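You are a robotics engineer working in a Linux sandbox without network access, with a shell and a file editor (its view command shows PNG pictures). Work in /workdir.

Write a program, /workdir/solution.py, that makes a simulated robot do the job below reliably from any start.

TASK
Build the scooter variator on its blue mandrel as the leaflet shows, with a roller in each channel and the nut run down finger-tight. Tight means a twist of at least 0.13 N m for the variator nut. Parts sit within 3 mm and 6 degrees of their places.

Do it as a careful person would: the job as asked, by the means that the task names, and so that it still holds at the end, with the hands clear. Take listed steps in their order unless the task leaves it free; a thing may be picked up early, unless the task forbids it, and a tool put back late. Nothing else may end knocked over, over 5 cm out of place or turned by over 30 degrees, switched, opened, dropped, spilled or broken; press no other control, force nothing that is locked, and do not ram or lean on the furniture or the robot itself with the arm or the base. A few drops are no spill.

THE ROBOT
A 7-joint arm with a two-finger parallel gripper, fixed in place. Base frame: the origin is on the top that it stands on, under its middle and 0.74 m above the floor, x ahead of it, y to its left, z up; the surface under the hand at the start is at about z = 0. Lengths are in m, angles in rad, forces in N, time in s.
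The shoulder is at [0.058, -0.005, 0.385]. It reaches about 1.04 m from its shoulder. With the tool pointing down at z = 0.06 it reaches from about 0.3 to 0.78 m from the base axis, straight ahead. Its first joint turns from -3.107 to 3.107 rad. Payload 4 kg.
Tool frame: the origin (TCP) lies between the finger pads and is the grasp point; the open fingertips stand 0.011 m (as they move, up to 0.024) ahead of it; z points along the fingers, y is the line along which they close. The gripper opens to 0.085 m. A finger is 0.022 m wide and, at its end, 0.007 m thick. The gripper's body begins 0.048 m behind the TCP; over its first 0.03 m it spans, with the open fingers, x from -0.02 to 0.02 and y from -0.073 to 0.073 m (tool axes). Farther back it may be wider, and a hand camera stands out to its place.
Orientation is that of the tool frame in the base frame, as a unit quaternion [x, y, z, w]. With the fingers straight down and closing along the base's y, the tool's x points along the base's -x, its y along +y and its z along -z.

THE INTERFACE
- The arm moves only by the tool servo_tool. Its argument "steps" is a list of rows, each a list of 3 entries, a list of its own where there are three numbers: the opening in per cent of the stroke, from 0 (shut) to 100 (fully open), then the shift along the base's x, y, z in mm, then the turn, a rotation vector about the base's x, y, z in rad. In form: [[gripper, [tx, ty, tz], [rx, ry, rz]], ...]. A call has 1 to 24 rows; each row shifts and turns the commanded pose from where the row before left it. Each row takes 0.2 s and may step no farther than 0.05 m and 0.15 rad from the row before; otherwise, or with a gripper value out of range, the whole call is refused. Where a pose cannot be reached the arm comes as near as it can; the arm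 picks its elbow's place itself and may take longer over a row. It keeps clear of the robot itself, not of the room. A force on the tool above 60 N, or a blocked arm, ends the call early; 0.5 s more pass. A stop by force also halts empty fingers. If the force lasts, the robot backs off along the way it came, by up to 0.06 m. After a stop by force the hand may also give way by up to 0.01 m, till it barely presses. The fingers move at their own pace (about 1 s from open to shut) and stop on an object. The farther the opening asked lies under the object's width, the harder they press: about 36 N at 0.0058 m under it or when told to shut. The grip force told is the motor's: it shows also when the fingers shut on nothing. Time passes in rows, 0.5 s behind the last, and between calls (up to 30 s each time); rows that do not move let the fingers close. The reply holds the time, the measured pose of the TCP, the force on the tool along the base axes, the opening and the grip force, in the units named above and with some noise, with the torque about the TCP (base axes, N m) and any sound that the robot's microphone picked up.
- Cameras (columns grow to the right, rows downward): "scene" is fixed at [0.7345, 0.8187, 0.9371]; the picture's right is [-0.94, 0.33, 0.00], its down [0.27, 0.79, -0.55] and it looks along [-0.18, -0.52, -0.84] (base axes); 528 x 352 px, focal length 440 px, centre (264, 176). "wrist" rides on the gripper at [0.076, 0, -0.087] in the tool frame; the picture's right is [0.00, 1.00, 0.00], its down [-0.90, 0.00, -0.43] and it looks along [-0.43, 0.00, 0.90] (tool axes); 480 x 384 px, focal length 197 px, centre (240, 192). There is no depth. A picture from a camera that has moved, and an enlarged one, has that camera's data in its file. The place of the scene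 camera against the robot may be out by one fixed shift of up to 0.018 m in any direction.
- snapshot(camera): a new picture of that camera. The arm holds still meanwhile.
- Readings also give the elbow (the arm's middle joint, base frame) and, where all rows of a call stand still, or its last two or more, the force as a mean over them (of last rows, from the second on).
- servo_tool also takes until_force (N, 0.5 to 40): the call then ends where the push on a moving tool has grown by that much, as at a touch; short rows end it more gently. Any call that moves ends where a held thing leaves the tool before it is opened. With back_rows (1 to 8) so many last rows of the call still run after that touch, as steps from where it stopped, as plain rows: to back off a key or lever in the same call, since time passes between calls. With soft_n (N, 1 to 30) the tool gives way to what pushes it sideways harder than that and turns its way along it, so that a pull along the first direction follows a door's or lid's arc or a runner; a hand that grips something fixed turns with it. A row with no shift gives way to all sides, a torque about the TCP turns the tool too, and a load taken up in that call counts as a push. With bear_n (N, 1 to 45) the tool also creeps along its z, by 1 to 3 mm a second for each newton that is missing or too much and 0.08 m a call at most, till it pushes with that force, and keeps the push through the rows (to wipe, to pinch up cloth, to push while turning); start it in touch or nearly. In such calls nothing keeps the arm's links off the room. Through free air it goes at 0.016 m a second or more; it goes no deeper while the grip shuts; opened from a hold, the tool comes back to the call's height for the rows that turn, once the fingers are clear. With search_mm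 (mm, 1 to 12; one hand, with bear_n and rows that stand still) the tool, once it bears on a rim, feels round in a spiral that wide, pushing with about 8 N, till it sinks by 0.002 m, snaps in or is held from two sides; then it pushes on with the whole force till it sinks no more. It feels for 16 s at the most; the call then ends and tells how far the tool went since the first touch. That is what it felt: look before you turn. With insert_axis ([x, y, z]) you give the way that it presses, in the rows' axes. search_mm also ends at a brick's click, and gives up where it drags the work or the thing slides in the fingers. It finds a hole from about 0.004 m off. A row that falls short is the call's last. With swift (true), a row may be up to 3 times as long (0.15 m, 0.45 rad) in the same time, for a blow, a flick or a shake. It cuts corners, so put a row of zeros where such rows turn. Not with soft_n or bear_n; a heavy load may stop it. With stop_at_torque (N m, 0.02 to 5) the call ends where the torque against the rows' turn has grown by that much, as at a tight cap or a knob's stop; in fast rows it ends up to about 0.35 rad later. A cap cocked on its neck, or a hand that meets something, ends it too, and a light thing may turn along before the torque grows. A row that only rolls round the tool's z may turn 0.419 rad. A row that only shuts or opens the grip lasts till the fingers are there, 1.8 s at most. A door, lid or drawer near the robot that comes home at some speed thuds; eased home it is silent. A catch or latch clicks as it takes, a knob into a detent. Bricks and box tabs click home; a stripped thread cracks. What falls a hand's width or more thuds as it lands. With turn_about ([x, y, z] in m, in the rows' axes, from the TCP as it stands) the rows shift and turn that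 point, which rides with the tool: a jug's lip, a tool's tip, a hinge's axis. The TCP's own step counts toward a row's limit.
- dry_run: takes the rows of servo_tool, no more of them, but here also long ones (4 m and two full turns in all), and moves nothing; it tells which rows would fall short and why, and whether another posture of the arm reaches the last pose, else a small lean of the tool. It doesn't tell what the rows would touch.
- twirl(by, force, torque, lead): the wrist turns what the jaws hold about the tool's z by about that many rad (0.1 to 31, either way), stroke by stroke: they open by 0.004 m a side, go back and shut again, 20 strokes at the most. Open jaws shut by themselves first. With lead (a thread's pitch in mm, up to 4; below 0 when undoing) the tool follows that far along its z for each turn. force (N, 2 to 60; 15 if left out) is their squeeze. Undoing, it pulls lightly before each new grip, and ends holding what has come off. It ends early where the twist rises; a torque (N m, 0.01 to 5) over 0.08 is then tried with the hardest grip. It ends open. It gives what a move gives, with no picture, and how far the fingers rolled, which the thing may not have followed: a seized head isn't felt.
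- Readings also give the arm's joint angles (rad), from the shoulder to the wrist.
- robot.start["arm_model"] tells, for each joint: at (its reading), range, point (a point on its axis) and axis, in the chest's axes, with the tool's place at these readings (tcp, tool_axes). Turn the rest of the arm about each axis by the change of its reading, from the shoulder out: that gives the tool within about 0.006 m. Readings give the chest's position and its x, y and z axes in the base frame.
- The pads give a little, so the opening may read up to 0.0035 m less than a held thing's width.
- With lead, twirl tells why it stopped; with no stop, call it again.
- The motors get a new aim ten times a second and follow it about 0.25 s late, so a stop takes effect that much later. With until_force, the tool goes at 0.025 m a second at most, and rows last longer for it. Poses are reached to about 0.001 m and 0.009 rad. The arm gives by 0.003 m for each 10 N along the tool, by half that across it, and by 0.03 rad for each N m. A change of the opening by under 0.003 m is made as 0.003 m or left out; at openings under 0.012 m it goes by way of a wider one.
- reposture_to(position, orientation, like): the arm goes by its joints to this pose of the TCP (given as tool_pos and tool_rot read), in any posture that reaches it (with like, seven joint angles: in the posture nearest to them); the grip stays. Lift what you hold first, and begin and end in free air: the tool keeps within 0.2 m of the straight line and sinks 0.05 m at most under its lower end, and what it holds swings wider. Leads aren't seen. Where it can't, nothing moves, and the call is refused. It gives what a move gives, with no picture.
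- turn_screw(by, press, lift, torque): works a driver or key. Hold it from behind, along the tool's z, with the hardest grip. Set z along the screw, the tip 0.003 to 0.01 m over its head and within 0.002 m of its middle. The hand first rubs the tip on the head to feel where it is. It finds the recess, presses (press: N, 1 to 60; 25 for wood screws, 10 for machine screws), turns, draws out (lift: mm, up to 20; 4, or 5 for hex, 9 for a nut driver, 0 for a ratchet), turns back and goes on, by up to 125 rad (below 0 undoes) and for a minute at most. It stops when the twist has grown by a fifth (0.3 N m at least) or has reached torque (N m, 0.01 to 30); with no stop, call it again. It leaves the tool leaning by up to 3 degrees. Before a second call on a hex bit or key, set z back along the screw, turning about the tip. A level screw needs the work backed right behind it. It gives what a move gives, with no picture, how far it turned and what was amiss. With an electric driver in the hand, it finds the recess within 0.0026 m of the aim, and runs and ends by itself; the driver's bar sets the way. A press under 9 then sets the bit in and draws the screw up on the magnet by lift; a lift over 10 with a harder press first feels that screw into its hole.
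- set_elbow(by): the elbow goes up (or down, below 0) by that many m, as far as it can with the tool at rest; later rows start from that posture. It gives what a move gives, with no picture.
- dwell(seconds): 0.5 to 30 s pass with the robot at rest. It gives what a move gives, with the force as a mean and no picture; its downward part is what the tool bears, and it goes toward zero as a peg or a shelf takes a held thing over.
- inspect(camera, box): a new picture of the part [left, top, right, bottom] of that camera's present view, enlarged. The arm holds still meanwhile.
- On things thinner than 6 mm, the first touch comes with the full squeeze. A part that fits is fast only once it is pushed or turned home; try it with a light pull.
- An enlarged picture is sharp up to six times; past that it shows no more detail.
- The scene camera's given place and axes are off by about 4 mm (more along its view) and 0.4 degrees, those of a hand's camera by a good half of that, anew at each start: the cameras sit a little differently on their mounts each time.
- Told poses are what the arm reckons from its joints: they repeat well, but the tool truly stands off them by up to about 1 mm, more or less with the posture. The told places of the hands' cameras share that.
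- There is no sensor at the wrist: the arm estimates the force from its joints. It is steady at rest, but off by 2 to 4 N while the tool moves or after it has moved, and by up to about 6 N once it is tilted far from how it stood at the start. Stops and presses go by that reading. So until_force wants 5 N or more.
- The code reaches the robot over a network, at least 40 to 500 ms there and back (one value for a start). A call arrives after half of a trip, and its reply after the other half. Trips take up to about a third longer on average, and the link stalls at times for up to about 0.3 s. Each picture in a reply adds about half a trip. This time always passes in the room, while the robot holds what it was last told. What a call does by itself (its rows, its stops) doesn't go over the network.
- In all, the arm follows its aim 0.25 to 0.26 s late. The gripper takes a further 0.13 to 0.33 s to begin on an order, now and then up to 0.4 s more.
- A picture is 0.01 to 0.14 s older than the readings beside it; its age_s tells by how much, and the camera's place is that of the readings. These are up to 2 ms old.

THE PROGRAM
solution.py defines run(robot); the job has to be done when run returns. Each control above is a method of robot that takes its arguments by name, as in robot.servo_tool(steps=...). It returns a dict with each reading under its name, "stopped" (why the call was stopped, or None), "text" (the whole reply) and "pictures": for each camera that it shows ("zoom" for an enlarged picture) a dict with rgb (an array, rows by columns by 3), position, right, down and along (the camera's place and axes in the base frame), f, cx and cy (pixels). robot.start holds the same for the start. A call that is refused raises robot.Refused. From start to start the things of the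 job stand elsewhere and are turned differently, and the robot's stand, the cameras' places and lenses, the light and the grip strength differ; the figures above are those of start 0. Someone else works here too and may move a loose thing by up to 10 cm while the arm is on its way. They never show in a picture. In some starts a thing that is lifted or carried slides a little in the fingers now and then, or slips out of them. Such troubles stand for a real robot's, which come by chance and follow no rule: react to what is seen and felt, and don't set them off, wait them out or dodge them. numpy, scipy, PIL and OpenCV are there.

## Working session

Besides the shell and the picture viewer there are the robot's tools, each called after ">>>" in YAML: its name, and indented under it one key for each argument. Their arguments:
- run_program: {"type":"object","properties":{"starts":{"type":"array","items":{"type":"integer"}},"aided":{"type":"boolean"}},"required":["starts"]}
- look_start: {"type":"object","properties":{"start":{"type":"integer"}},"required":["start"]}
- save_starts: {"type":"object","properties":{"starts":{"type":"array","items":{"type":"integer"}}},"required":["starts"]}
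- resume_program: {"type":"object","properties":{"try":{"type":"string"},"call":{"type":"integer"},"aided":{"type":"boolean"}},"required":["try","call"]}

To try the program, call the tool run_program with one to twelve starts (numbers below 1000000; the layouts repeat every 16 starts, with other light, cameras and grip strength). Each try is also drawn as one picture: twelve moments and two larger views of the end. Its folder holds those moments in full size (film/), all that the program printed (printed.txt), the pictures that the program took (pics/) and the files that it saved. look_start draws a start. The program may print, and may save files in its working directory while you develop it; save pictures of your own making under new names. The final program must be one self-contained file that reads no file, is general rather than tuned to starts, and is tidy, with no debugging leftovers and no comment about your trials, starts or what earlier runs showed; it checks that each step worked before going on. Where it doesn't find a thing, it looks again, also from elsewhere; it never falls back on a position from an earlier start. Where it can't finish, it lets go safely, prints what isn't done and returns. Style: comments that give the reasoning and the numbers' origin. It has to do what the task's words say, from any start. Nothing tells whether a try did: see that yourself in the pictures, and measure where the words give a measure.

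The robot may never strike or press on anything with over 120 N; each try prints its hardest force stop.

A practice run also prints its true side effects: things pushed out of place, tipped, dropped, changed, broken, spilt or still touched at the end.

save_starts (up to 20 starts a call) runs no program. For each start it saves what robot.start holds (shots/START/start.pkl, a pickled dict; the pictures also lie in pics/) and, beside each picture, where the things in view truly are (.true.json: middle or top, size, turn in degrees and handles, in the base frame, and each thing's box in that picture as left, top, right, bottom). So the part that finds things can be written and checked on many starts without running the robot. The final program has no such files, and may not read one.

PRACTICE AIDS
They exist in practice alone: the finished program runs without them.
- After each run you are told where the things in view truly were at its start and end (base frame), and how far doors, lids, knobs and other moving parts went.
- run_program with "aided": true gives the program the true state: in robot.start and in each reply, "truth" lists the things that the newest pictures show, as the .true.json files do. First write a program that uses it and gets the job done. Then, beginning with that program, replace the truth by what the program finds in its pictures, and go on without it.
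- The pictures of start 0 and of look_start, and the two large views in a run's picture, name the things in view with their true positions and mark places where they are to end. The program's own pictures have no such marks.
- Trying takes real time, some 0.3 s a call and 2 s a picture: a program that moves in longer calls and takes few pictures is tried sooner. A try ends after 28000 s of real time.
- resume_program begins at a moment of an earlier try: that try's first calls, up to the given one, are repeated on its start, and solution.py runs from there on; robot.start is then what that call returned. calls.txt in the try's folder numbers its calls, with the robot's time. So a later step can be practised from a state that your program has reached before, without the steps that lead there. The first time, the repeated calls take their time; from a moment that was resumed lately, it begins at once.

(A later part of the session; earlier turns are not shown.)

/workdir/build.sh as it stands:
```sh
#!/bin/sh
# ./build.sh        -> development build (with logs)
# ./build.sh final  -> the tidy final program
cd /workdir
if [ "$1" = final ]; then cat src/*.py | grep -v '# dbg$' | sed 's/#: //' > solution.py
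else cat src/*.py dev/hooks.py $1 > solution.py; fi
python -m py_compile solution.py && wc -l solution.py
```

```bash
cd /workdir && cat src/60_grips.py && sed -n 1,330p src/70_job.py
```

```text
# ---------------------------------------------------------------------------------------------
# How the parts lie and how they are held
# ---------------------------------------------------------------------------------------------

ON_SIDE = turn([0, np.pi / 2, 0])
UPSIDE_DOWN = turn([np.pi, 0, 0])
REST_HEIGHT = 0.014

# How high over a part's underside the fingers end, best first (mm): as deep as the part and its
# seat allow, so that it can slide a little and still be held. The large parts are wider than
# the jaws and are held by their hubs; shim and washer stand out over their rails.
FINGER_FLOORS = {DOG: (1, 4), FINNED: (21.2,), SHIM: (-6.5, -3), BOSS: (12,), SLIDING: (22.4,),
                 ROLLER: (1.5, 5), RAMP: (7.5,), GUIDE: (9,), COLLAR: (2, 5), WASHER: (-6.5, -3),
                 NUT: (4,)}
GRIP_WIDTHS = {DOG: 45.4, FINNED: 30.2, SHIM: 30.2, BOSS: 24, SLIDING: 36.2, ROLLER: 20,
               RAMP: 30.2, GUIDE: 18, COLLAR: 26, WASHER: 28.2, NUT: 22}


def stances(part):
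    """The ways in which the part can lie, the usual one first."""
    on_flange = turn([0, 103 * DEG, 0])
    # A guide also rests on the edges of its head and foot together, with the head raised.
    tipped = [turn(np.multiply(axis, DEG)) for axis in ([0, -66, 0], [60, 0, 0], [-60, 0, 0])]
    attitudes = {ROLLER: [ON_SIDE, np.eye(3)], BOSS: [np.eye(3), ON_SIDE],
                 COLLAR: [np.eye(3), ON_SIDE],
                 NUT: [np.eye(3), UPSIDE_DOWN, on_flange, on_flange @ turn(30 * DEG * UP)],
                 GUIDE: [np.eye(3), UPSIDE_DOWN, ON_SIDE, ON_SIDE.T, turn([np.pi / 2, 0, 0]),
                         turn([-np.pi / 2, 0, 0]), *tipped]}
    poses = [part.stance(R) for R in attitudes.get(part, [np.eye(3)])]
    return [upright(REST_HEIGHT * UP), *poses] if part in (SHIM, WASHER) else poses


def lying_ways(part, stance):
    """The stance turned every way that makes a difference."""
    return spun(part, stance, None if abs(stance.R[2, 2]) > 0.7 else part.period or np.pi)


def righted(part, pose):
    """Rings and the dog are the same either way up: the description whose z points upward."""
    if part in (DOG, SHIM, BOSS, COLLAR, WASHER, ROLLER) and pose.R[2, 2] < 0:
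        return pose @ Pose(2 * part.middle, UPSIDE_DOWN)
    return pose


def quarter_turns(part, pose):
    """How many quarter turns the part lacks to lie as it is built in."""
    turns = int(round(righted(part, pose).lean / (np.pi / 2)))
    return 1 - turns if part is ROLLER else turns


def slant_of(part, pose):
    """The turn by which a part that lies face up is out of level, if by over 3 degrees."""
    pose = righted(part, pose)
    return np.cross(UP, pose.R[:, 2]) * (3 * DEG < pose.lean < 45 * DEG)


def closing_lines(part, pose):
    """The level directions along which the jaws can close on the part, each with its width."""
    width = 2 * part.radius if part is NUT and pose.lean > 1 else GRIP_WIDTHS[part] * MM
    if part is GUIDE:
        lines = [(pose.R[:, 1], width), (pose.R[:, 0], 0.014)]
    elif abs(pose.R[2, 2]) > 0.7:
        step = part.period if part in (DOG, NUT) else 15 * DEG
        lines = [(heading(pose.yaw + angle), width) for angle in np.arange(0, np.pi - 0.01, step)]
    else:
        lines = [(np.cross(UP, pose.R[:, 2]), width)]
        lines += [(pose.R[:, 2], part.height)] if part is ROLLER else []
    return [(bearing(line), width) for line, width in lines if abs(line[2]) < 0.5]


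def fingertips_at(point, yaw, tilt, width):
    """The tool pose that has the middle of the fingertips at the point."""
    R = tool_axes(yaw, tilt)
    return Pose(point - tip_z(width) * R[:, 2], R)


def pinch(fit, yaw, tilt, width, floor, reach=np.inf, rise=0.0013):
    """The tool pose whose pads end at height floor and cover the part's middle. Tilted pads touch
    it where their edge has risen by rise; their other corner goes at most reach beyond it."""
    sine, cosine = abs(np.sin(tilt)), np.cos(tilt)
    inset = min(PAD_HALF_WIDTH * cosine, rise * cosine / max(sine, 1e-6))
    ahead = min(2 * PAD_HALF_WIDTH * cosine - inset, reach) - PAD_HALF_WIDTH * cosine
    tips = fit.middle + np.sign(tilt) * ahead * heading(yaw)
    return fingertips_at(np.array([*tips[:2], floor + PAD_HALF_WIDTH * sine]), yaw, tilt, width)


class Grip:
    """A way to take a part: the tool's pose, the part's width there, and the turn about the
    closing line that is to follow before it is set down again (None if it is built in as held).
    A part that is taken askew turns between the jaws, down to its least width. The tips advance
    as they close, so pressing on by 0.7 mm lets them just brush what lies below."""

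    def __init__(self, tool, width, cost, turn_over=None, least=None, press=0.0007):
        self.tool, self.width, self.cost, self.turn_over = tool, width, cost, turn_over
        self.least, self.press = least or width, press
        self.opening, self.way_out = width + 0.012, None


def grips(fit):
    """All grips on the part where it lies, with a cost for being less sure than the best."""
    part, slant = fit.part, slant_of(fit.part, fit.pose)
    pose = righted(part, fit.pose).turned(-slant, fit.middle)
    outline = pose.apply(part.corners)
    bottom, lacking = outline[:, 2].min(), quarter_turns(part, pose)
    tilts, lines = np.arange(-40, 61, 5) * DEG, closing_lines(part, pose)
    quarter = np.pi / 2 if part is ROLLER else min(pose.lean, np.pi / 2)
    for (line, width), side, tilt in itertools.product(lines, (1, -1), tilts):
        yaw = line + side * np.pi / 2
        proper = np.isclose(width, part.height if part is ROLLER else GRIP_WIDTHS[part] * MM)
        if lacking == 0 and proper and part is ROLLER:
            # Its middle lies on the tool's axis, so that any tilt will do for the channel.
            for cost, depth in ((0, 0.004), (0.4, 0.0015), (3, -0.002)):
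                tips = fit.middle + depth * tool_axes(yaw, tilt)[:, 2]
                yield Grip(fingertips_at(tips, yaw, tilt, width), width, cost)
        elif lacking == 0 and proper:
            for cost, floor in enumerate(FINGER_FLOORS[part]):
                tool = pinch(fit, yaw, tilt, width, max(bottom, 0) + floor * MM)
                yield Grip(tool.turned(slant, fit.middle), width, 0.4 * cost)
            if part in (SHIM, WASHER):
                # Off its rails, upright pads mostly ride over so thin a ring; their corners bite.
                tool = pinch(fit, yaw, tilt, width, max(bottom, 0) + 0.0006, rise=0.0003)
                cost = np.interp(abs(tilt) / DEG, [0, 25, 30], [12, 6, 1])
                yield Grip(tool.turned(slant, fit.middle), width, cost, press=0.0022)
        elif lacking and not -29 * DEG < tilt < 44 * DEG:
            # A quarter turn later the camera has to be clear of the bench, too.
            # The side that the fingers point to comes to lie below.
            ahead = np.sign(tilt) * heading(yaw)
            turned = pose.turned(np.cross(UP, ahead) * quarter, fit.middle)
            if quarter_turns(part, turned) < lacking:
                reach = ((outline - fit.middle) @ ahead).max() - 0.002
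                tool = pinch(fit, yaw, tilt, width, bottom + 0.002, reach)
                yield Grip(tool, width, 0.0, -np.sign(tilt) * quarter)
    if part not in (ROLLER, GUIDE, NUT, COLLAR, BOSS, DOG):
        return
    # Out of a tight spot, a small part can be taken in any way and set down where there is room.
    least, height = min(width for _, width in lines), np.ptp(outline[:, 2])
    floors, reaches, top = [0.001, 0.004, height / 2 - 0.002], (0.011, 0.006), height / 2
    if part is GUIDE or abs(pose.R[2, 2]) > 0.7:     # the pads would ride over a round top
        floors, top = [*floors, height - 0.0045], height - 0.004
    for yaw in lines[0][0] + np.arange(0, 360, 15) * DEG:
        width = np.ptp(outline @ heading(yaw + np.pi / 2))
        askew = min(abs(wrap(yaw + np.pi / 2 - line, np.pi)) for line, _ in lines)
        for tilt, floor, (cost, reach) in itertools.product(tilts, floors, enumerate(reaches)):
            # At the part's middle, the edge of a tilted pad is higher than at its corner.
            edge = floor + max(2 * PAD_HALF_WIDTH * np.cos(tilt) - reach, 0) * abs(np.tan(tilt))
            cost += askew + 100 * floor + max(edge - top, 0) / MM
            yield Grip(pinch(fit, yaw, tilt, width, bottom + floor, reach), width, cost, 0.0, least)


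# ---------------------------------------------------------------------------------------------
# Getting about, looking, taking and putting down
# ---------------------------------------------------------------------------------------------

TRAVEL_HEIGHTS = (0.23, 0.31, 0.4)   # of the TCP: over the shaft, or if need be over a leaflet
CARRY = 0.062            # under a carried part; the tallest loose one is 42 mm high
CARRY_STEP = 0.012       # per row, or 0.06 m/s
STACK = 0.061            # the radius of the built variator, with 3 mm to spare
BY_STACK = 0.12          # from the shaft; what is lost nearer than this may land on the stack
HOVER = 0.045            # the last look at a part is taken from so far over the grip
TOUCH = 7.0              # N; the force estimate wanders by up to 4 N in a move
DETOUR = 4.0             # the cost of setting a part down and taking it anew
SURE = 0.5               # the share of its edges that a part has to show
ON_BENCH = (0.01, 0.01, 0.0004, 0.004, 0.004, 0.3)      # spreads of a fit: x, y, z and turns
ASLANT = (0.01, 0.01, 0.001, 0.1, 0.1, 0.3)
ANYHOW = (0.01, 0.01, 0.01, 0.3, 0.3, 0.3)
IN_HAND = (0.003, 0.003, 0.002, 0.05, 0.05, 0.05)


class Hand:
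    """The arm and its camera, with what is known of the bench."""

    def __init__(self, robot):
        self.arm = Arm(robot)
        self.eye, self.bench = Eye(self.arm), Bench()
        self.mandrel = None
        self.built = []          # (part, pose) of all that sits on the mandrel
        self.held = None         # a Fit in the tool frame
        self.grip = None
        self.balked = []         # tool poses of grips that came to nothing
        self.rests = {}          # for shim and washer: their place on the rails, and the rails
        self.left_at = None      # where the part that is wanted was last let go of or lost
        self.perched = []        # where that part has been seen on top of something

    def pose_of(self, part):
        return next((pose for other, pose in self.built if other is part), None)

    def stack_top(self):
        return max((pose.p[2] + part.height for part, pose in self.built), default=0.024)

    def on_stack(self, point):
        return flat_distance(point, self.mandrel.p) < STACK and point[2] > 0.034

    def left_by_stack(self):
        return self.left_at is not None and flat_distance(self.left_at, self.mandrel.p) < BY_STACK

    def outward(self, point):
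        """The level direction from the shaft to a point at or under the rim of what is built
        on it; None for any other point."""
        near = self.pose_of(FINNED) and flat_distance(point, self.mandrel.p) < STACK + 0.025
        if near and not self.on_stack(point):
            return heading(bearing(point - self.mandrel.p))
        return None

    def inward(self, point):
        """For a point under the stack's rim, the side to view it from; None for any other."""
        outward = self.outward(point)
        return None if outward is None else bearing(-outward) - self.arm.polar(point)[1]

    def fixed(self):
        return [(MANDREL, self.mandrel), *self.built] if self.mandrel else []

    def bodies(self):
        """The mandrel and what is built on it, as convex bodies with 3 mm to spare."""
        if not self.mandrel:
            return []
        plate = self.mandrel.apply(box_corners((-0.064, -0.047, 0), (0.064, 0.047, 0.012)))
        stack = [pose.apply(drum(np.zeros(3), part.radius + 0.003, part.height))
                 for part, pose in self.built]
        return [plate, drum(self.mandrel.p, 0.011, 0.15), *stack]

    def obstacles(self, spare=None, under=False):
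        """What the hand has to clear on its way down to the bench, but for the part spared.
        under leaves free the room below the stack, for a hand that comes from the side."""
        if spare and self.on_stack(spare.middle):
            return self.fixed()
        things = [(MANDREL, self.mandrel)] if self.mandrel else []
        things += [(cylinder(part.radius, pose.p[2] + part.height, pose.p[2] if under else -0.1),
                    upright(pose.p * LEVEL))
                   for part, pose in self.built if part not in (ROLLER, GUIDE)]
        for sighting in self.bench.sightings:
            if not (spare and sighting.overlaps(spare)):
                things += [(cylinder(*tier), upright(sighting.p * LEVEL))
                           for tier in sighting.tiers]
        return things

    def crowding(self, tool, width, things):
        """0 where the hand has ample room, more where it has less, infinite where it touches."""
        points = tool.apply(hand_points(width))
        if points[:, 2].min() < 0 or self.arm.posture(tool) is None:
            return np.inf
        gap, cost = 1.0, 0.0
        if self.bench.gaps:
            gap = self.bench.gap(points) - 0.002
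            if gap <= 0:
                gap, cost = self.bench.gap(points, leaning=True) - 0.002, 3.0
        for part, pose in things:
            near = points[points[:, 2] < pose.p[2] + part.height + 0.012]
            if gap > 0 and len(near) and flat_distance(tool.p, pose.p) < 0.4:
                gap = min(gap, part.distance(pose.local(near)).min() - 0.0005)
        return cost + 2 * max(1 - gap / 0.012, 0) ** 2 if gap > 0 else np.inf

    def awkwardness(self, tool):
        """A small cost for postures far from the plain one."""
        yaw = tool_angles(tool.R)[0]
        return 0.3 * (wrap(yaw - self.arm.polar(tool.p)[1]) / np.pi) ** 2

    def within_reach(self, tool):
        above = self.arm.overhead(tool, TRAVEL_HEIGHTS[0])
        return bool(above) and self.arm.posture(tool) is not None and self.arm.reaches(tool)

    def bulk(self):
        """Points on the hand and on what it holds, in the tool frame."""
        load = [self.held.pose.apply(self.held.part.corners)] if self.held else []
        return np.vstack([hand_points(self.arm.width), *load])

    def passes(self, tool, margin=0.015):
        """Whether the hand and what it holds are over the loose parts and clear of all else."""
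        points = tool.apply(self.bulk())
        low = points[points[:, 2] < MANDREL.height + margin]
        return (points[:, 2].min() > CARRY - 0.012
                and (not self.bench.gaps or self.bench.gap(points, leaning=True) > 0.01)
                and all((part.distance(pose.local(low)) > margin).all()
                        for part, pose in self.fixed()))

    def can_swing(self, tool):
        joints = self.arm.posture(tool)
        return joints is not None and all(map(self.passes, self.arm.way_to(joints)))

    def creep(self, goal):
        """Goes level and slowly toward the goal while the way is free. Returns whether it was."""
        stops, way = [self.arm.aim], (goal.p - self.arm.aim.p) * LEVEL
        count, last = int(np.linalg.norm(way) / CARRY_STEP) + 1, self.arm.posture(self.arm.aim)
        for _ in range(count):
            tool = stops[-1].shifted(way / count)
            joints = self.arm.posture(tool)
            # Joints that would have to jump are near the wrist's singular pose.
            if (last is None or joints is None or np.abs(joints - last).max() > 0.15
                    or not self.passes(tool, 0.008)):
                del stops[max(len(stops) - 3, 1):]       # leaves room to turn the hand
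                break
            stops, last = [*stops, tool], joints
        if flat_distance(stops[0].p, stops[-1].p) > 0.001:
            self.go(stops[-1], step=CARRY_STEP)
        return len(stops) > count

    def carry(self, goal):
        """Takes the held part toward the goal low and slowly, so that it won't fall hard or roll
        far if it slips, and climbs only as it must: over the stack, or over the shaft. Returns
        whether it has come over the goal."""
        under = -min((self.bulk() @ pose.R[2]).min() for pose in (self.arm.aim, goal))
        over_stack = max(self.stack_top() + 0.012, goal.p[2] - under)
        turned = False
        for level in (CARRY, CARRY, over_stack, MANDREL.height + 0.016):
            if self.arm.aim.p[2] > level + under + 0.05:
                continue
            self.rise(level + under)
            there = self.creep(goal)
            tool = Pose(self.arm.aim.p, goal.R)
            if not turned and self.can_swing(tool):
                self.arrive(self.arm.swing(tool))
                turned = True
            if there and turned:
                return True
        return False

    def travel(self, goal):
        """Straight up, across by the joints and straight down to the goal."""
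        if self.held and self.carry(goal):
            return self.go(goal)
        above = None
        for height in TRAVEL_HEIGHTS:
            above = self.arm.overhead(goal, height) or above
            if not above:
                raise Setback("the place is out of reach")
            self.rise(height)
            if self.can_swing(above):
                break
        self.arrive(self.arm.swing(above))
        if np.linalg.norm(above.p - goal.p) > 0.001:
            self.go(goal)

    def rise(self, height, step=0.03):
        tool = self.arm.aim
        if tool.p[2] < height - 0.005:
            self.go(self.arm.overhead(tool, height) or tool.shifted(UP * (height - tool.p[2])),
                    step=step)

    def go(self, goal, step=0.03):
        self.arrive(self.arm.move(goal, step=step))

    def arrive(self, stopped=None):
        """After each move: checks that the part is still held and that the arm got there."""
        goal = self.arm.aim  # dbg
        log('  go t', self.arm.reading['time'], 'miss', (self.arm.tool.p - goal.p) / MM, Rotation.from_matrix((self.arm.tool.inverse() @ goal).R).magnitude() / DEG, 'j', self.arm.joints, 'z', goal.p[2], stopped or '')  # dbg
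        if self.held and not self.holding():
            raise Setback("it slipped out")
        if stopped:
            raise Setback(stopped)

    def lower(self, goal, force=TOUCH):
        """Moves gently toward the goal till something is touched. Returns the height left."""
        stopped = self.arm.move(goal, step=0.005, until_force=force)  # dbg
        log('  lower', (stopped or '')[:60], 'miss', (self.arm.tool.p - goal.p) / MM, self.arm.reading['ft_force'])  # dbg
        #: self.arm.move(goal, step=0.005, until_force=force)
        self.arrive()
        return self.arm.tool.p[2] - goal.p[2]

    def holding(self):
        """The pads give by up to 3.5 mm; empty jaws go on shutting."""
        return self.arm.width > self.grip.width - 0.004

    def view(self, point, slant, distance, side=0.0):
        """Brings the camera to see the point from that distance, about so far from the vertical,
        and if it can from that side (0 is the robot's)."""
        azimuth, things = self.arm.polar(point)[1], self.obstacles()
        options = []
        wanted = np.sin(slant) * heading(azimuth + side) - np.cos(slant) * UP
        for swing, tilt, off in itertools.product(range(-135, 136, 45), range(-25, 46, 10),
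                                                  (0, 14, 28)):
            R = tool_axes(azimuth + swing * DEG, tilt * DEG)
            angle = (tilt + off) * DEG - CAMERA_DIP
            along = np.sin(angle) * heading(azimuth + swing * DEG) - np.cos(angle) * UP
            cost = 500 * np.linalg.norm(along - wanted) + abs(swing) / 2 + abs(tilt - 10) + off
            options.append((cost, Pose(point - distance * along - R @ CAMERA_AT, R)))
        for _, tool in sorted(options, key=lambda option: option[0]):
            if self.crowding(tool, self.arm.width, things) < 0.01 and self.within_reach(tool):
                return self.travel(tool)
        raise Setback("there is no room to look at it")

    def glance(self):
        picture = self.eye.wide()
        self.bench.sight(picture, self.bodies())
        return picture

    def sweep(self, azimuth, spread, twist=0.0):
        """Takes overlapping pictures from 0.52 m up, in three arcs about the robot."""
        pictures, arcs = [], ((0.33, 0, 32), (0.47, 11, 22), (0.61, 24, 17))
        for ring, (radius, tilt, step) in enumerate(arcs):
            count = int(spread * (1 - 0.2 * ring) / (step * DEG) + 0.5)
            for k in range(-count, count + 1)[::1 - 2 * (ring % 2)]:
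                at = azimuth + k * step * DEG + twist / 3
                R = tool_axes(at + twist, tilt * DEG)
                tool = Pose(self.arm.at_polar(radius, at, 0.52) - R @ CAMERA_AT, R)
                if self.within_reach(tool):
                    with suppress(Setback):      # a picture from short of the aim will do as well
                        self.travel(tool)
                    pictures.append(self.glance())
        return pictures

    def look_round_mandrel(self):
        """What lies close to the stack is hidden by it from most sides."""
        for side in (0, 1.3, 2.6, -2.6, -1.3):
            with suppress(Setback):
                self.view(self.mandrel.p + 0.03 * UP, 25 * DEG, 0.36, side)
                self.glance()

    def measure(self, picture, part, near):
        """Fits the part, lying in any of its ways, within 16 mm of a point."""
        fits = [Fit(part, upright(near))]
        for rank, stance in enumerate(stances(part)):
            seen_at = picture.on_plane(picture.project(near), stance.apply(part.middle)[2])
            start = stance.shifted(seen_at * LEVEL)
            if MANDREL.distance(self.mandrel.local([*seen_at[:2], 0.004])[None]) < 0:
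                start = start.shifted(PLATE_TOP * UP)
            for guess in search(picture, part, lying_ways(part, start), 0.016, self.fixed()):
                fit = refine([picture], part, guess, ON_BENCH, self.fixed())
                fit.worth -= 0.1 * abs(fit.worth) * (rank > 0)
                fits.append(fit)
        level = best_fit(fits)
        if part in (DOG, FINNED, SLIDING, RAMP) and level.share < 0.85:
            # A disc that has fallen may lean on whatever it fell on.
            guesses = [part.stance(turn(heading(side) * lean * DEG) @ level.pose.R)
                       .shifted(level.middle * LEVEL)
                       for side in np.arange(0, 360, 45) * DEG for lean in (6, 12, 19)]
            for guess in search(picture, part, guesses, 0.012, self.fixed()):
                fit = refine([picture], part, guess, ASLANT, self.fixed())
                fit.worth -= 0.15 * abs(fit.worth)
                fits += [fit] * (fit.pose.lean > 3 * DEG)
        return best_fit(fits)

    def locate(self, part, picture, point, reach, side):
        """Fits a part that may have fallen on or against something, in any attitude. Its matches
        in one picture slide along the line of sight till they match in a second one, too."""
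        self.view(point, 35 * DEG, 0.26, side)
        pictures, fits = [picture, self.eye.close(point, reach + part.radius + 0.01)], []
        attitudes = [pose.R for stance in stances(part) for pose in lying_ways(part, stance)]
        attitudes += list(Rotation.random(300, random_state=0).as_matrix())     # 15 degrees apart
        guesses = [Pose(point - R @ part.middle, R) for R in attitudes]
        twins = [pose.apply(part.corners) for other, pose in self.built if other is part]
        for first, second in (pictures, pictures[::-1]):
            hue = self.bench.hue_mask(first, part) & ~first.silhouette(twins)
            hue = ndimage.binary_opening(hue, iterations=2)
            within = ndimage.binary_dilation(hue, iterations=6)
            for guess in search(first, part, guesses, reach, keep=12, within=within):
                sight = unit(guess.apply(part.middle) - first.camera.p)
                slid = [guess.shifted(sight * depth * MM) for depth in np.arange(-30, 31, 1.5)]
                for pose in search(second, part, slid, 0.001, keep=1):
                    # Which edges show depends on the pose, so it is fitted twice.
                    pose = refine(pictures, part, pose, ANYHOW, self.fixed()).pose
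                    fits.append(refine(pictures, part, pose, ANYHOW, self.fixed()))
        fit = best_fit([fit for fit in fits if self.plausible(pictures, fit)])
        if fit and not self.on_stack(fit.middle):
            # A slight lean hardly shows from afar, and lying level is the likelier.
            level = self.measure(picture, part, fit.middle).pose
            level = refine(pictures, part, level, ON_BENCH, self.fixed())
            fit = level if level.worth > 0.85 * fit.worth else fit
        for shown in pictures: dbg('locate', shown, fit or best_fit(fits), self.fixed(), bool(fit), fit and fit.pose.lean / DEG)  # dbg
        return fit

    def plausible(self, pictures, fit):
        """Whether the fit has edges and hue enough, and lies in neither the bench nor the stack."""
        part, corners = fit.part, fit.pose.apply(fit.part.corners)
        # A few edges that peep out from behind the stack prove nothing.
        edges = fit.share > 0.58 and fit.worth > 0.06 * part.spacing * len(part.points)
        # From above, glare bleaches the polished shim. But the finned face's hub has its shape.
        hue = part is SHIM and not self.on_stack(fit.middle) or any(
            self.bench.hue_share(picture, fit, self.fixed()) > 0.3 for picture in pictures)
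        sunk = min(other.distance(pose.local(corners)).min() for other, pose in self.fixed())
        return edges and hue and min(sunk, corners[:, 2].min()) > -0.003

    def look_on(self, part, point, reach, side):
        """Returns the part's fit and the picture if it lies or hangs on something within reach
        of the point and 30 mm of its height."""
        slant, first_side, inward = 10 * DEG, side + np.pi, self.inward(point)
        if inward is not None:
            slant, first_side, side = 45 * DEG, inward, inward + side / 2
        with suppress(Setback):
```

```bash
cd /workdir && sed -n 330,602p src/70_job.py
```

```text
        with suppress(Setback):
            self.view(point, slant, 0.26, first_side)
            picture = self.eye.close(point, reach + 0.015)
            fit = self.locate(part, picture, point, reach, side)
            # Off the stack lie other parts too, so a fit there has to be beyond doubt.
            if fit and (self.on_stack(fit.middle) or fit.share > 0.75):
                return fit, picture
        return None

    def perches(self, part, round_):
        """What the part may have fallen on, each as a point and a reach. The stack is searched at
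        once for what was lost over it, and only late for what isn't known to be lost at all."""
        first_round = 0 if self.left_by_stack() else 2 if self.left_at is None else 1
        if round_ >= first_round:
            # A ring that cocks does so at the shaft's taper, 0.124 m up.
            height = 0.124 if round_ % 2 else self.stack_top() - 0.005
            reach = STACK if self.pose_of(FINNED) else 0.08      # to the plate's corners
            yield np.array([*self.mandrel.p[:2], height]), reach
        if round_ >= max(first_round, 1) and part.radius < 0.03:
            yield from ((disc.p + 0.01 * UP, disc.kind.radius)
                        for disc in self.bench.near(self.mandrel.p, 0.45)
                        if disc.kind.radius > 0.05)
            if self.pose_of(FINNED):         # on the plate, where the stack hides it from above
                yield from ((self.mandrel.apply(0.055 * heading(angle * DEG) + 0.017 * UP), 0.03)
                            for angle in range(30, 360, 60))

    def examine(self, part, sighting, side):
        """Looks closely at a sighting. Returns the part's fit and the picture if that is it."""
        slant, inward = 15 * DEG, self.inward(sighting.p)
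        if inward is not None:
            slant, side = 30 * DEG, inward + wrap(side) / 4
        self.view(sighting.p, slant, 0.33, side)
        self.glance()
        if sighting not in self.bench.sightings:
            return None
        picture = self.eye.close(sighting.p, part.radius + 0.03)
        fit = self.measure(picture, part, sighting.p)
        rivals = [self.measure(picture, other, sighting.p) for other in LOOKS if other is not part
                  and misfit(other, sighting.features) < misfit(part, sighting.features) + 8]
        dbg('find', picture, fit, self.fixed(), fit.worth / part.spacing / len(part.points), [(r.part.name, round(float(r.share), 2)) for r in rivals])  # dbg
        # The other kits, which have like parts, begin about 0.4 m from the mandrel.
        far = flat_distance(fit.middle, self.mandrel.p)
        if self.left_at is not None:
            far = min(far, 0.3 + flat_distance(fit.middle, self.left_at))
        enough = np.interp(far, [0.3, 0.5], [0.58, 0.75])
        best = max(each.share for each in (fit, *rivals))
        if (self.left_at is not None or sighting.setbacks) and part.radius < 0.03 and best < 0.8:
            tumbled = self.locate(part, picture, sighting.p, 0.02, side + 0.8)
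            if tumbled and tumbled.share > max(0.65, enough, best):
                return tumbled, picture
        sure = fit.share > enough and best_fit([fit, *rivals]) is fit
        return (fit, picture) if sure and self.plausible([picture], fit) else None

    def find(self, part):
        """Returns the part's fit and the picture that this came from."""
        near = self.mandrel.p if self.left_at is None else self.left_at
        for round_ in range(4):
            for point, reach in self.perches(part, round_):
                if found := self.look_on(part, point, reach, 1.3 * (-1) ** (round_ // 2)):
                    # What was gone for twice in vain may be a phantom: then the bench comes first.
                    tries = sum(flat_distance(p, found[0].middle) < 0.01 for p in self.perched)
                    if round_ or tries < 2:
                        self.perched.append(found[0].middle)
                        return found
            tried = []
            while len(tried) < 4 + 2 * round_:
                untried = [s for s in self.bench.candidates(part, near) if s not in tried]
                if not untried:
                    break
                sighting = untried[0]
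                tried.append(sighting)
                with suppress(Setback):
                    if found := self.examine(part, sighting, 2.0 * (round_ + sighting.setbacks)):
                        self.bench.claim(found[0])
                        return found
                sighting.setbacks += 1
            self.look_round_mandrel()
            spread, twist = (55 + 15 * round_) * DEG, 0.5 * (-1) ** round_
            self.sweep(self.arm.polar(self.mandrel.p)[1], spread, twist)
        raise GiveUp(f"no {part.name} was found")

    def choose_grip(self, fit, further, rest=()):
        """The best grip that has room. further gives the cost of building the part in from a
        grip; where that can't be done, the grip only serves to set the part down elsewhere."""
        outward, ways, rated = self.outward(fit.middle), [], []
        if outward is None or flat_distance(fit.middle, self.mandrel.p) > STACK + fit.part.radius:
            ways.append((HOVER * UP, [0], [*self.obstacles(fit), *rest]))
        if outward is not None:      # from under the stack's rim the way leads out sideways
            ways.append((0.04 * outward + 0.03 * UP, np.linspace(0, 1, 5),
                         [*self.obstacles(fit, under=True), *rest]))
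        for grip in sorted(grips(fit), key=self.plain_cost):
            cost, crowding = self.plain_cost(grip), np.inf
            if len(rated) >= 6 and cost > rated[5][0]:
                break
            if self.crowding(grip.tool, grip.width, ways[-1][2]) == np.inf:
                continue
            for (way, stations, things), play in itertools.product(ways, (0.012, 0.006)):
                tight = 0.5 * (play < 0.01) + max(
                    self.crowding(grip.tool.shifted(way * k), grip.width + play, things)
                    for k in stations)
                if tight < crowding:
                    crowding, grip.opening, grip.way_out = tight, grip.width + play, way
            if crowding == np.inf:
                continue
            if grip.turn_over is None:
                onward = further(grip)
                if onward == np.inf:
                    grip.turn_over, onward = 0.0, DETOUR
                cost += onward
            rated = sorted([*rated, (cost + crowding, grip)], key=lambda pair: pair[0])
        for cost, grip in rated:
            if self.within_reach(grip.tool):
                log('  grip', 'cost', cost, 'yaw/tilt', wrap(tool_angles(grip.tool.R)[0] - self.arm.polar(grip.tool.p)[1]) / DEG, tool_angles(grip.tool.R)[1] / DEG, 'open', grip.opening, 'turn', grip.turn_over, 'r', self.arm.polar(grip.tool.p)[0])  # dbg
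                return grip
            self.balked.append(grip.tool)
        return None

    def plain_cost(self, grip):
        tilt = tool_angles(grip.tool.R)[1]
        cost = grip.cost + self.awkwardness(grip.tool)
        cost += 3 * sum(flat_distance(tool.p, grip.tool.p) < 0.015
                        and np.linalg.norm(tool.R - grip.tool.R) < 0.4 for tool in self.balked)
        if grip.turn_over:
            return cost + abs(abs(tilt) - 45 * DEG)
        return cost + (tilt / (30 * DEG)) ** 2 + DETOUR * (grip.turn_over is not None)

    def look_closer(self, fit):
        """From just over the part, its size also tells whether it lies on a rack, 5 to 8 mm up."""
        part = fit.part
        picture = self.eye.close(fit.middle, part.radius + 0.015)

        def fits(lift, spread):
            start = fit.pose.shifted(lift * UP)
            return [refine([picture], part, guess, spread, self.fixed())
                    for guess in search(picture, part, [start], 0.006, self.fixed(), keep=2)]

        raised = [new for new in fits(0.006, ASLANT) if new.middle[2] > fit.middle[2] + 0.004]
        again = best_fit(fits(0, ASLANT if slant_of(part, fit.pose).any() else ON_BENCH) + raised)
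        dbg('hover', picture, again, self.fixed(), again and (again.middle - fit.middle) / MM)  # dbg
        if not again or again.share < 0.6:
            raise Setback("it isn't where it was")
        return again

    def take(self, fit, grip):
        """Looks again from just over the part, grips it and lifts it."""
        part = fit.part
        # Till it has worked, this counts against the grip and against the view of the part.
        self.balked.append(grip.tool)
        for sighting in self.bench.near(fit.middle, part.radius + 0.004):
            sighting.setbacks += 1
        self.arm.set_width(grip.opening)
        self.travel(grip.tool.shifted(grip.way_out))
        again = self.look_closer(fit)
        change = again.pose @ fit.pose.inverse()
        if part.period == 0 and abs(fit.pose.R[2, 2]) > 0.7:
            tool = grip.tool.shifted(again.middle - fit.middle)
        else:
            tool = grip.tool.turned(change.yaw * UP, fit.middle).shifted(again.middle - fit.middle)
        self.go(tool.shifted(0.6 * grip.way_out))
        if self.lower(tool.shifted(-grip.press * UP)) > grip.press + 0.0013:
            raise Setback("the fingers met something")
        self.grip = grip
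        self.arm.set_width(0.0)
        log('  closed', self.arm.width / MM, 'for', grip.width / MM, self.arm.reading['grip_force'])  # dbg
        if not grip.least - 0.004 < self.arm.width < grip.width + 0.0015:
            raise Setback("the fingers didn't close on it")
        if grip.least < grip.width:
            grip.width = self.arm.width
        self.balked.pop()
        self.bench.forget(again.middle, part.radius + 0.004)
        pose = self.arm.tool.inverse() @ righted(part, again.pose)
        self.held = Fit(part, pose.shifted([0, -pose.apply(part.middle)[1], 0]))
        lifted = self.arm.aim.shifted(grip.way_out)
        self.go(self.arm.overhead(lifted, 0.0) or lifted, step=0.012)

    def look_in_hand(self):
        """Measures how the part sits between the fingers, where it may have slid or swung."""
        part = self.held.part
        picture = self.eye.close(self.arm.tool.apply(self.held.middle), part.radius + 0.01)
        tool, expected = picture.tool, picture.tool @ self.held.pose
        middle, across = expected.apply(part.middle), tool.R[:, 1]
        look = partial(search, picture, part, others=self.fixed())

        def improved(best, guesses):
            fits = [refine([picture], part, guess, IN_HAND, self.fixed()) for guess in guesses]
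            # Whatever else it does, it stays midway between the jaws.
            return best_fit([best, *(fit for fit in fits
                                     if abs((fit.middle - tool.p) @ across) < 0.0014)])

        slid = [expected.shifted(-UP * depth * MM) for depth in range(-4, 15)]
        fit = improved(Fit(part, expected),
                       [expected, *look(slid, 0.0008), *look([expected], 0.006, keep=2)])
        swung = [fit.pose.turned(across * angle * DEG, tool.apply(0.02 * UP))
                 for angle in range(-18, 19, 3)]
        fit = improved(fit, look(swung, 0.002, keep=2))
        fit = improved(fit, look(spun(part, fit.pose), 0.002, keep=2))
        if fit.share < 0.35:
            dbg('hand', picture, fit, self.fixed(), 'FAILED')  # dbg
            raise Setback("it can't be made out in the fingers")
        # One picture tells distance only by size, good to 0.15 mm of the radius. So along the
        # line of sight, what was known before counts too; the height only if it hasn't slid.
        sight, moved = fit.middle - picture.camera.p, fit.middle - middle
        has_slid = abs(np.cross(unit(sight), moved) @ across) > 0.0012
        pull = sight / np.array([0.0007, 0.0007, 0.005 if has_slid else 0.0003]) ** 2
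        back = (pull @ moved) / (pull @ sight + (part.radius / 0.00015) ** 2)
        change = tool.inverse() @ fit.pose.shifted(-back * sight)
        dbg('hand', picture, fit, self.fixed(), (change.apply(part.middle) - self.held.middle) / MM, Rotation.from_matrix(change.R @ self.held.pose.R.T).as_rotvec() / DEG, 'SLID' * bool(has_slid))  # dbg
        self.held = Fit(part, change)
        return picture

    def let_go(self):
        self.arm.set_width(self.grip.width + 0.004)
        self.held = None

    def clear_places(self, tilt):
        """Tool poses of that tilt for setting the held part down, roomy and near ones first."""
        part, held, things, spots = self.held.part, self.held.pose, self.obstacles(), []
        if part in self.rests:       # it is gripped best from there
            place, rails = self.rests[part]
            tools = [upright(place, yaw) @ held.inverse() for yaw in np.arange(0, 360, 10) * DEG]
            rated = [(self.crowding(tool, self.grip.width + 0.005, things + rails)
                      + self.awkwardness(tool), tool) for tool in tools]
            yield from (tool for cost, tool in sorted(rated, key=lambda pair: pair[0])
                        if cost < np.inf and self.within_reach(tool))
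        azimuths = self.arm.polar(self.mandrel.p)[1] + np.arange(-0.9, 0.9, 0.06)
        for radius, azimuth in itertools.product(np.arange(0.32, 0.66, 0.03), azimuths):
            spot = self.arm.at_polar(radius, azimuth, 0.005)
            # Tall things stand off farther, since the hand is wider than its fingers.
            room = min(self.bench.gap(spot[None]), self.bench.gap(spot[None] + 0.07 * UP) - 0.07,
                       flat_distance(spot, self.mandrel.p) - 0.11,
                       *(other.distance(pose.local(spot[None]))[0] for other, pose in things))
            if room > part.radius + 0.01:
                far = sum(flat_distance(spot, to) for to in (self.mandrel.p, self.arm.aim.p))
                merit = min(room - part.radius, 0.05) - 0.05 * (far + abs(radius - 0.5))
                spots.append((merit, spot))
        for _, spot in sorted(spots, key=lambda option: -option[0]):
            for swing in (0, np.pi / 2, -np.pi / 2):
                R = tool_axes(self.arm.polar(spot)[1] + swing, tilt)
                # Whichever is lower, the part or the fingertips, comes down on the bench.
                points = np.vstack([held.apply(part.corners), hand_points(self.grip.width)])
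                tool = Pose([*(spot - R @ self.held.middle)[:2], -(points @ R[2]).min()], R)
                if (self.crowding(tool.shifted(0.001 * UP), self.grip.width + 0.005, things) < 1
                        and self.within_reach(tool)):
                    yield tool

    def handy(self, tool):
        """Whether the held part, let go of in that pose, could be taken in a proper grip."""
        things = self.obstacles()
        return any(grip.turn_over != 0 and self.crowding(grip.tool, grip.opening, things) < 2
                   and self.arm.overhead(grip.tool, TRAVEL_HEIGHTS[0])
                   for grip in grips(Fit(self.held.part, tool @ self.held.pose)))

    def put_aside(self):
        """Sets the held part down where there is room all round, turned over if its grip says
        so. Failing that, it goes back to where it came from."""
        part, tilt = self.held.part, tool_angles(self.grip.tool.R)[1] + (self.grip.turn_over or 0)
        for last_try in (False, True):
            places, spare = itertools.tee(itertools.islice(self.clear_places(tilt), 24))
            tool, way_out = next(filter(self.handy, places), None) or next(spare, None), HOVER * UP
            if not tool:
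                tool, way_out = self.grip.tool, self.grip.way_out
                self.balked.append(tool)
            log('  aside', tool.p, tool_angles(tool.R)[1] / DEG)  # dbg
            self.travel(tool.shifted(way_out))
            # A part that has slid touches a few mm early; over 8 mm early, something lies there.
            if self.lower(tool.shifted(-0.002 * UP)) < 0.01 or last_try:
                break
            self.bench.note_rack(tool.apply(self.held.middle))
            self.go(tool.shifted(way_out), step=0.012)
        self.left_at = self.arm.tool.apply(self.held.middle)
        self.bench.expect(part, self.left_at, 1.0)
        self.let_go()
        self.go(tool.shifted(way_out), step=0.012)
```

```bash
cd /workdir && for s in 2 6 8 10 12; do echo "--- $s"; awk '/== under 0/{f=1} f' runs/060_start$s/log.txt | grep -v '^  go t\|REFUSED\|unsettled' | head -14 | cut -c1-240; done
```

```text
--- 2
== under 0 t 526
  d040_locate_nut 0.369 at [266.9 475.3 98.7] False None
  d041_locate_nut 0.369 at [266.9 475.3 98.7] False None
  d042_locate_nut 0.514 at [292.4 409.1 6.8] False None
  d043_locate_nut 0.514 at [292.4 409.1 6.8] False None
  d044_locate_nut 0.0314 at [228.0 616.5 20.5] False None
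  d045_locate_nut 0.0314 at [228.0 616.5 20.5] False None
  d046_locate_nut 0.175 at [202.9 513.4 53.6] False None
  d047_locate_nut 0.175 at [202.9 513.4 53.6] False None
  d048_locate_nut 0.681 at [306.3 514.6 7.0] False None
  d049_locate_nut 0.681 at [306.3 514.6 7.0] False None
  d050_locate_nut 0.88 at [307.3 503.2 16.2] True 0.303
  d051_locate_nut 0.88 at [307.3 503.2 16.2] True 0.303
  d052_find_roller 0.762 at [374.4 493.0 10.2] 0.375 []
--- 6
== under 0 t 706
  d047_locate_slide 0.346 at [561.3 101.1 141.7] False None
  d048_locate_slide 0.346 at [561.3 101.1 141.7] False None
  d049_locate_slide 0.187 at [443.4 -24.2 -5.2] False None
  d050_locate_slide 0.187 at [443.4 -24.2 -5.2] False None
  d051_locate_slide 0.885 at [489.2 191.9 17.6] True 0.496
  d052_locate_slide 0.885 at [489.2 191.9 17.6] True 0.496
  d053_find_roller 0.76 at [517.8 254.0 10.2] 0.377 []
  grip cost 0.0577 yaw/tilt 56.8 -5 open 0.027 turn None r 0.524
  d054_hover_roller 0.957 at [518.1 254.6 11.5] [0.27 0.51 1.2]
  lower  miss [0.21 0.38 -0.31] [-1.4, 1.5, -0.6]
  closed 14.7 for 15 39.8
  aside [0.45 0.32 0.03] -5
  lower stopped in row 10: the force on the tool changed by as much  miss [0.78 -0.25 3.4] [-0.7, 1.9, 0.2]
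--- 8
== under 0 t 412
  d038_locate_spacer 0.416 at [300.2 440.3 176.8] False None
  d039_locate_spacer 0.416 at [300.2 440.3 176.8] False None
  d040_locate_spacer 0.52 at [257.0 442.8 14.7] False None
  d041_locate_spacer 0.52 at [257.0 442.8 14.7] False None
  d042_locate_spacer 0.403 at [197.3 545.2 -6.8] False None
  d043_locate_spacer 0.403 at [197.3 545.2 -6.8] False None
  d044_locate_spacer 0.919 at [217.4 549.2 -11.1] False None
  d045_locate_spacer 0.919 at [217.4 549.2 -11.1] False None
  d046_locate_spacer 1 at [247.1 449.7 -10.3] False None
  d047_locate_spacer 1 at [247.1 449.7 -10.3] False None
  d048_locate_spacer 0.704 at [280.1 484.4 -7.1] False None
  d049_locate_spacer 0.704 at [280.1 484.4 -7.1] False None
  d050_locate_spacer 0.634 at [302.5 470.4 35.9] False None
--- 10
== under 0 t 448
  d040_locate_slide 0.344 at [512.2 104.6 154.3] False None
  d041_locate_slide 0.344 at [512.2 104.6 154.3] False None
  d042_locate_slide 0.561 at [484.2 150.8 12.1] False None
  d043_locate_slide 0.561 at [484.2 150.8 12.1] False None
  d044_locate_slide 0.748 at [484.5 149.9 17.1] True 49.7
  d045_locate_slide 0.748 at [484.5 149.9 17.1] True 49.7
  d046_locate_slide 0.224 at [517.6 257.4 -4.6] False None
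  d047_locate_slide 0.224 at [517.6 257.4 -4.6] False None
  d048_locate_slide 0.21 at [433.3 213.2 50.1] False None
  d049_locate_slide 0.21 at [433.3 213.2 50.1] False None
  d050_locate_slide 0.82 at [484.4 149.4 18.5] True 0.257
  d051_locate_slide 0.82 at [484.4 149.4 18.5] True 0.257
SETBACK there is no room for the fingers
--- 12
== under 0 t 428
  d038_locate_slide 0.297 at [375.1 570.3 145.6] False None
  d039_locate_slide 0.297 at [375.1 570.3 145.6] False None
  d040_locate_slide 0.333 at [375.5 425.9 13.4] False None
  d041_locate_slide 0.333 at [375.5 425.9 13.4] False None
  d042_locate_slide 0.126 at [286.7 443.2 54.3] False None
  d043_locate_slide 0.126 at [286.7 443.2 54.3] False None
  d044_locate_slide 0.827 at [282.3 596.3 17.7] True 0.309
  d045_locate_slide 0.827 at [282.3 596.3 17.7] True 0.309
  d046_find_roller 0.734 at [357.8 599.6 10.1] 0.336 []
  grip cost 2.16 yaw/tilt -25.1 -10 open 0.027 turn None r 0.673
  d047_hover_roller 0.956 at [358.6 600.1 11.5] [0.80 0.47 1.3]
  lower  miss [0.11 -0.08 0.09] [0.4, -0.1, -1.6]
  closed 14.7 for 15 28.5
```

```bash
cd /workdir && ./build.sh final && cp solution.py dev/final_v3.py && awk 'length>100' solution.py | wc -l && python dev/unused.py && grep -n 'dbg\|log(\|open(\|truth' solution.py; diff dev/final_v2.py solution.py | grep -c '^[<>]'
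```

```text
2312 solution.py
0
unused def run 2299
621:        """log(red / green) and log(blue / green), which light and shade leave alone."""
622:        log = np.log(cv2.GaussianBlur(self.rgb, (0, 0), 0.8) + 4)
935:        paler = np.log((green + 4.0) / (cv2.medianBlur(green, 91) + 4.0))
963:        layers = np.dstack([picture.chroma - self.chroma, np.log(picture.smooth.mean(2) + 4),
35
```

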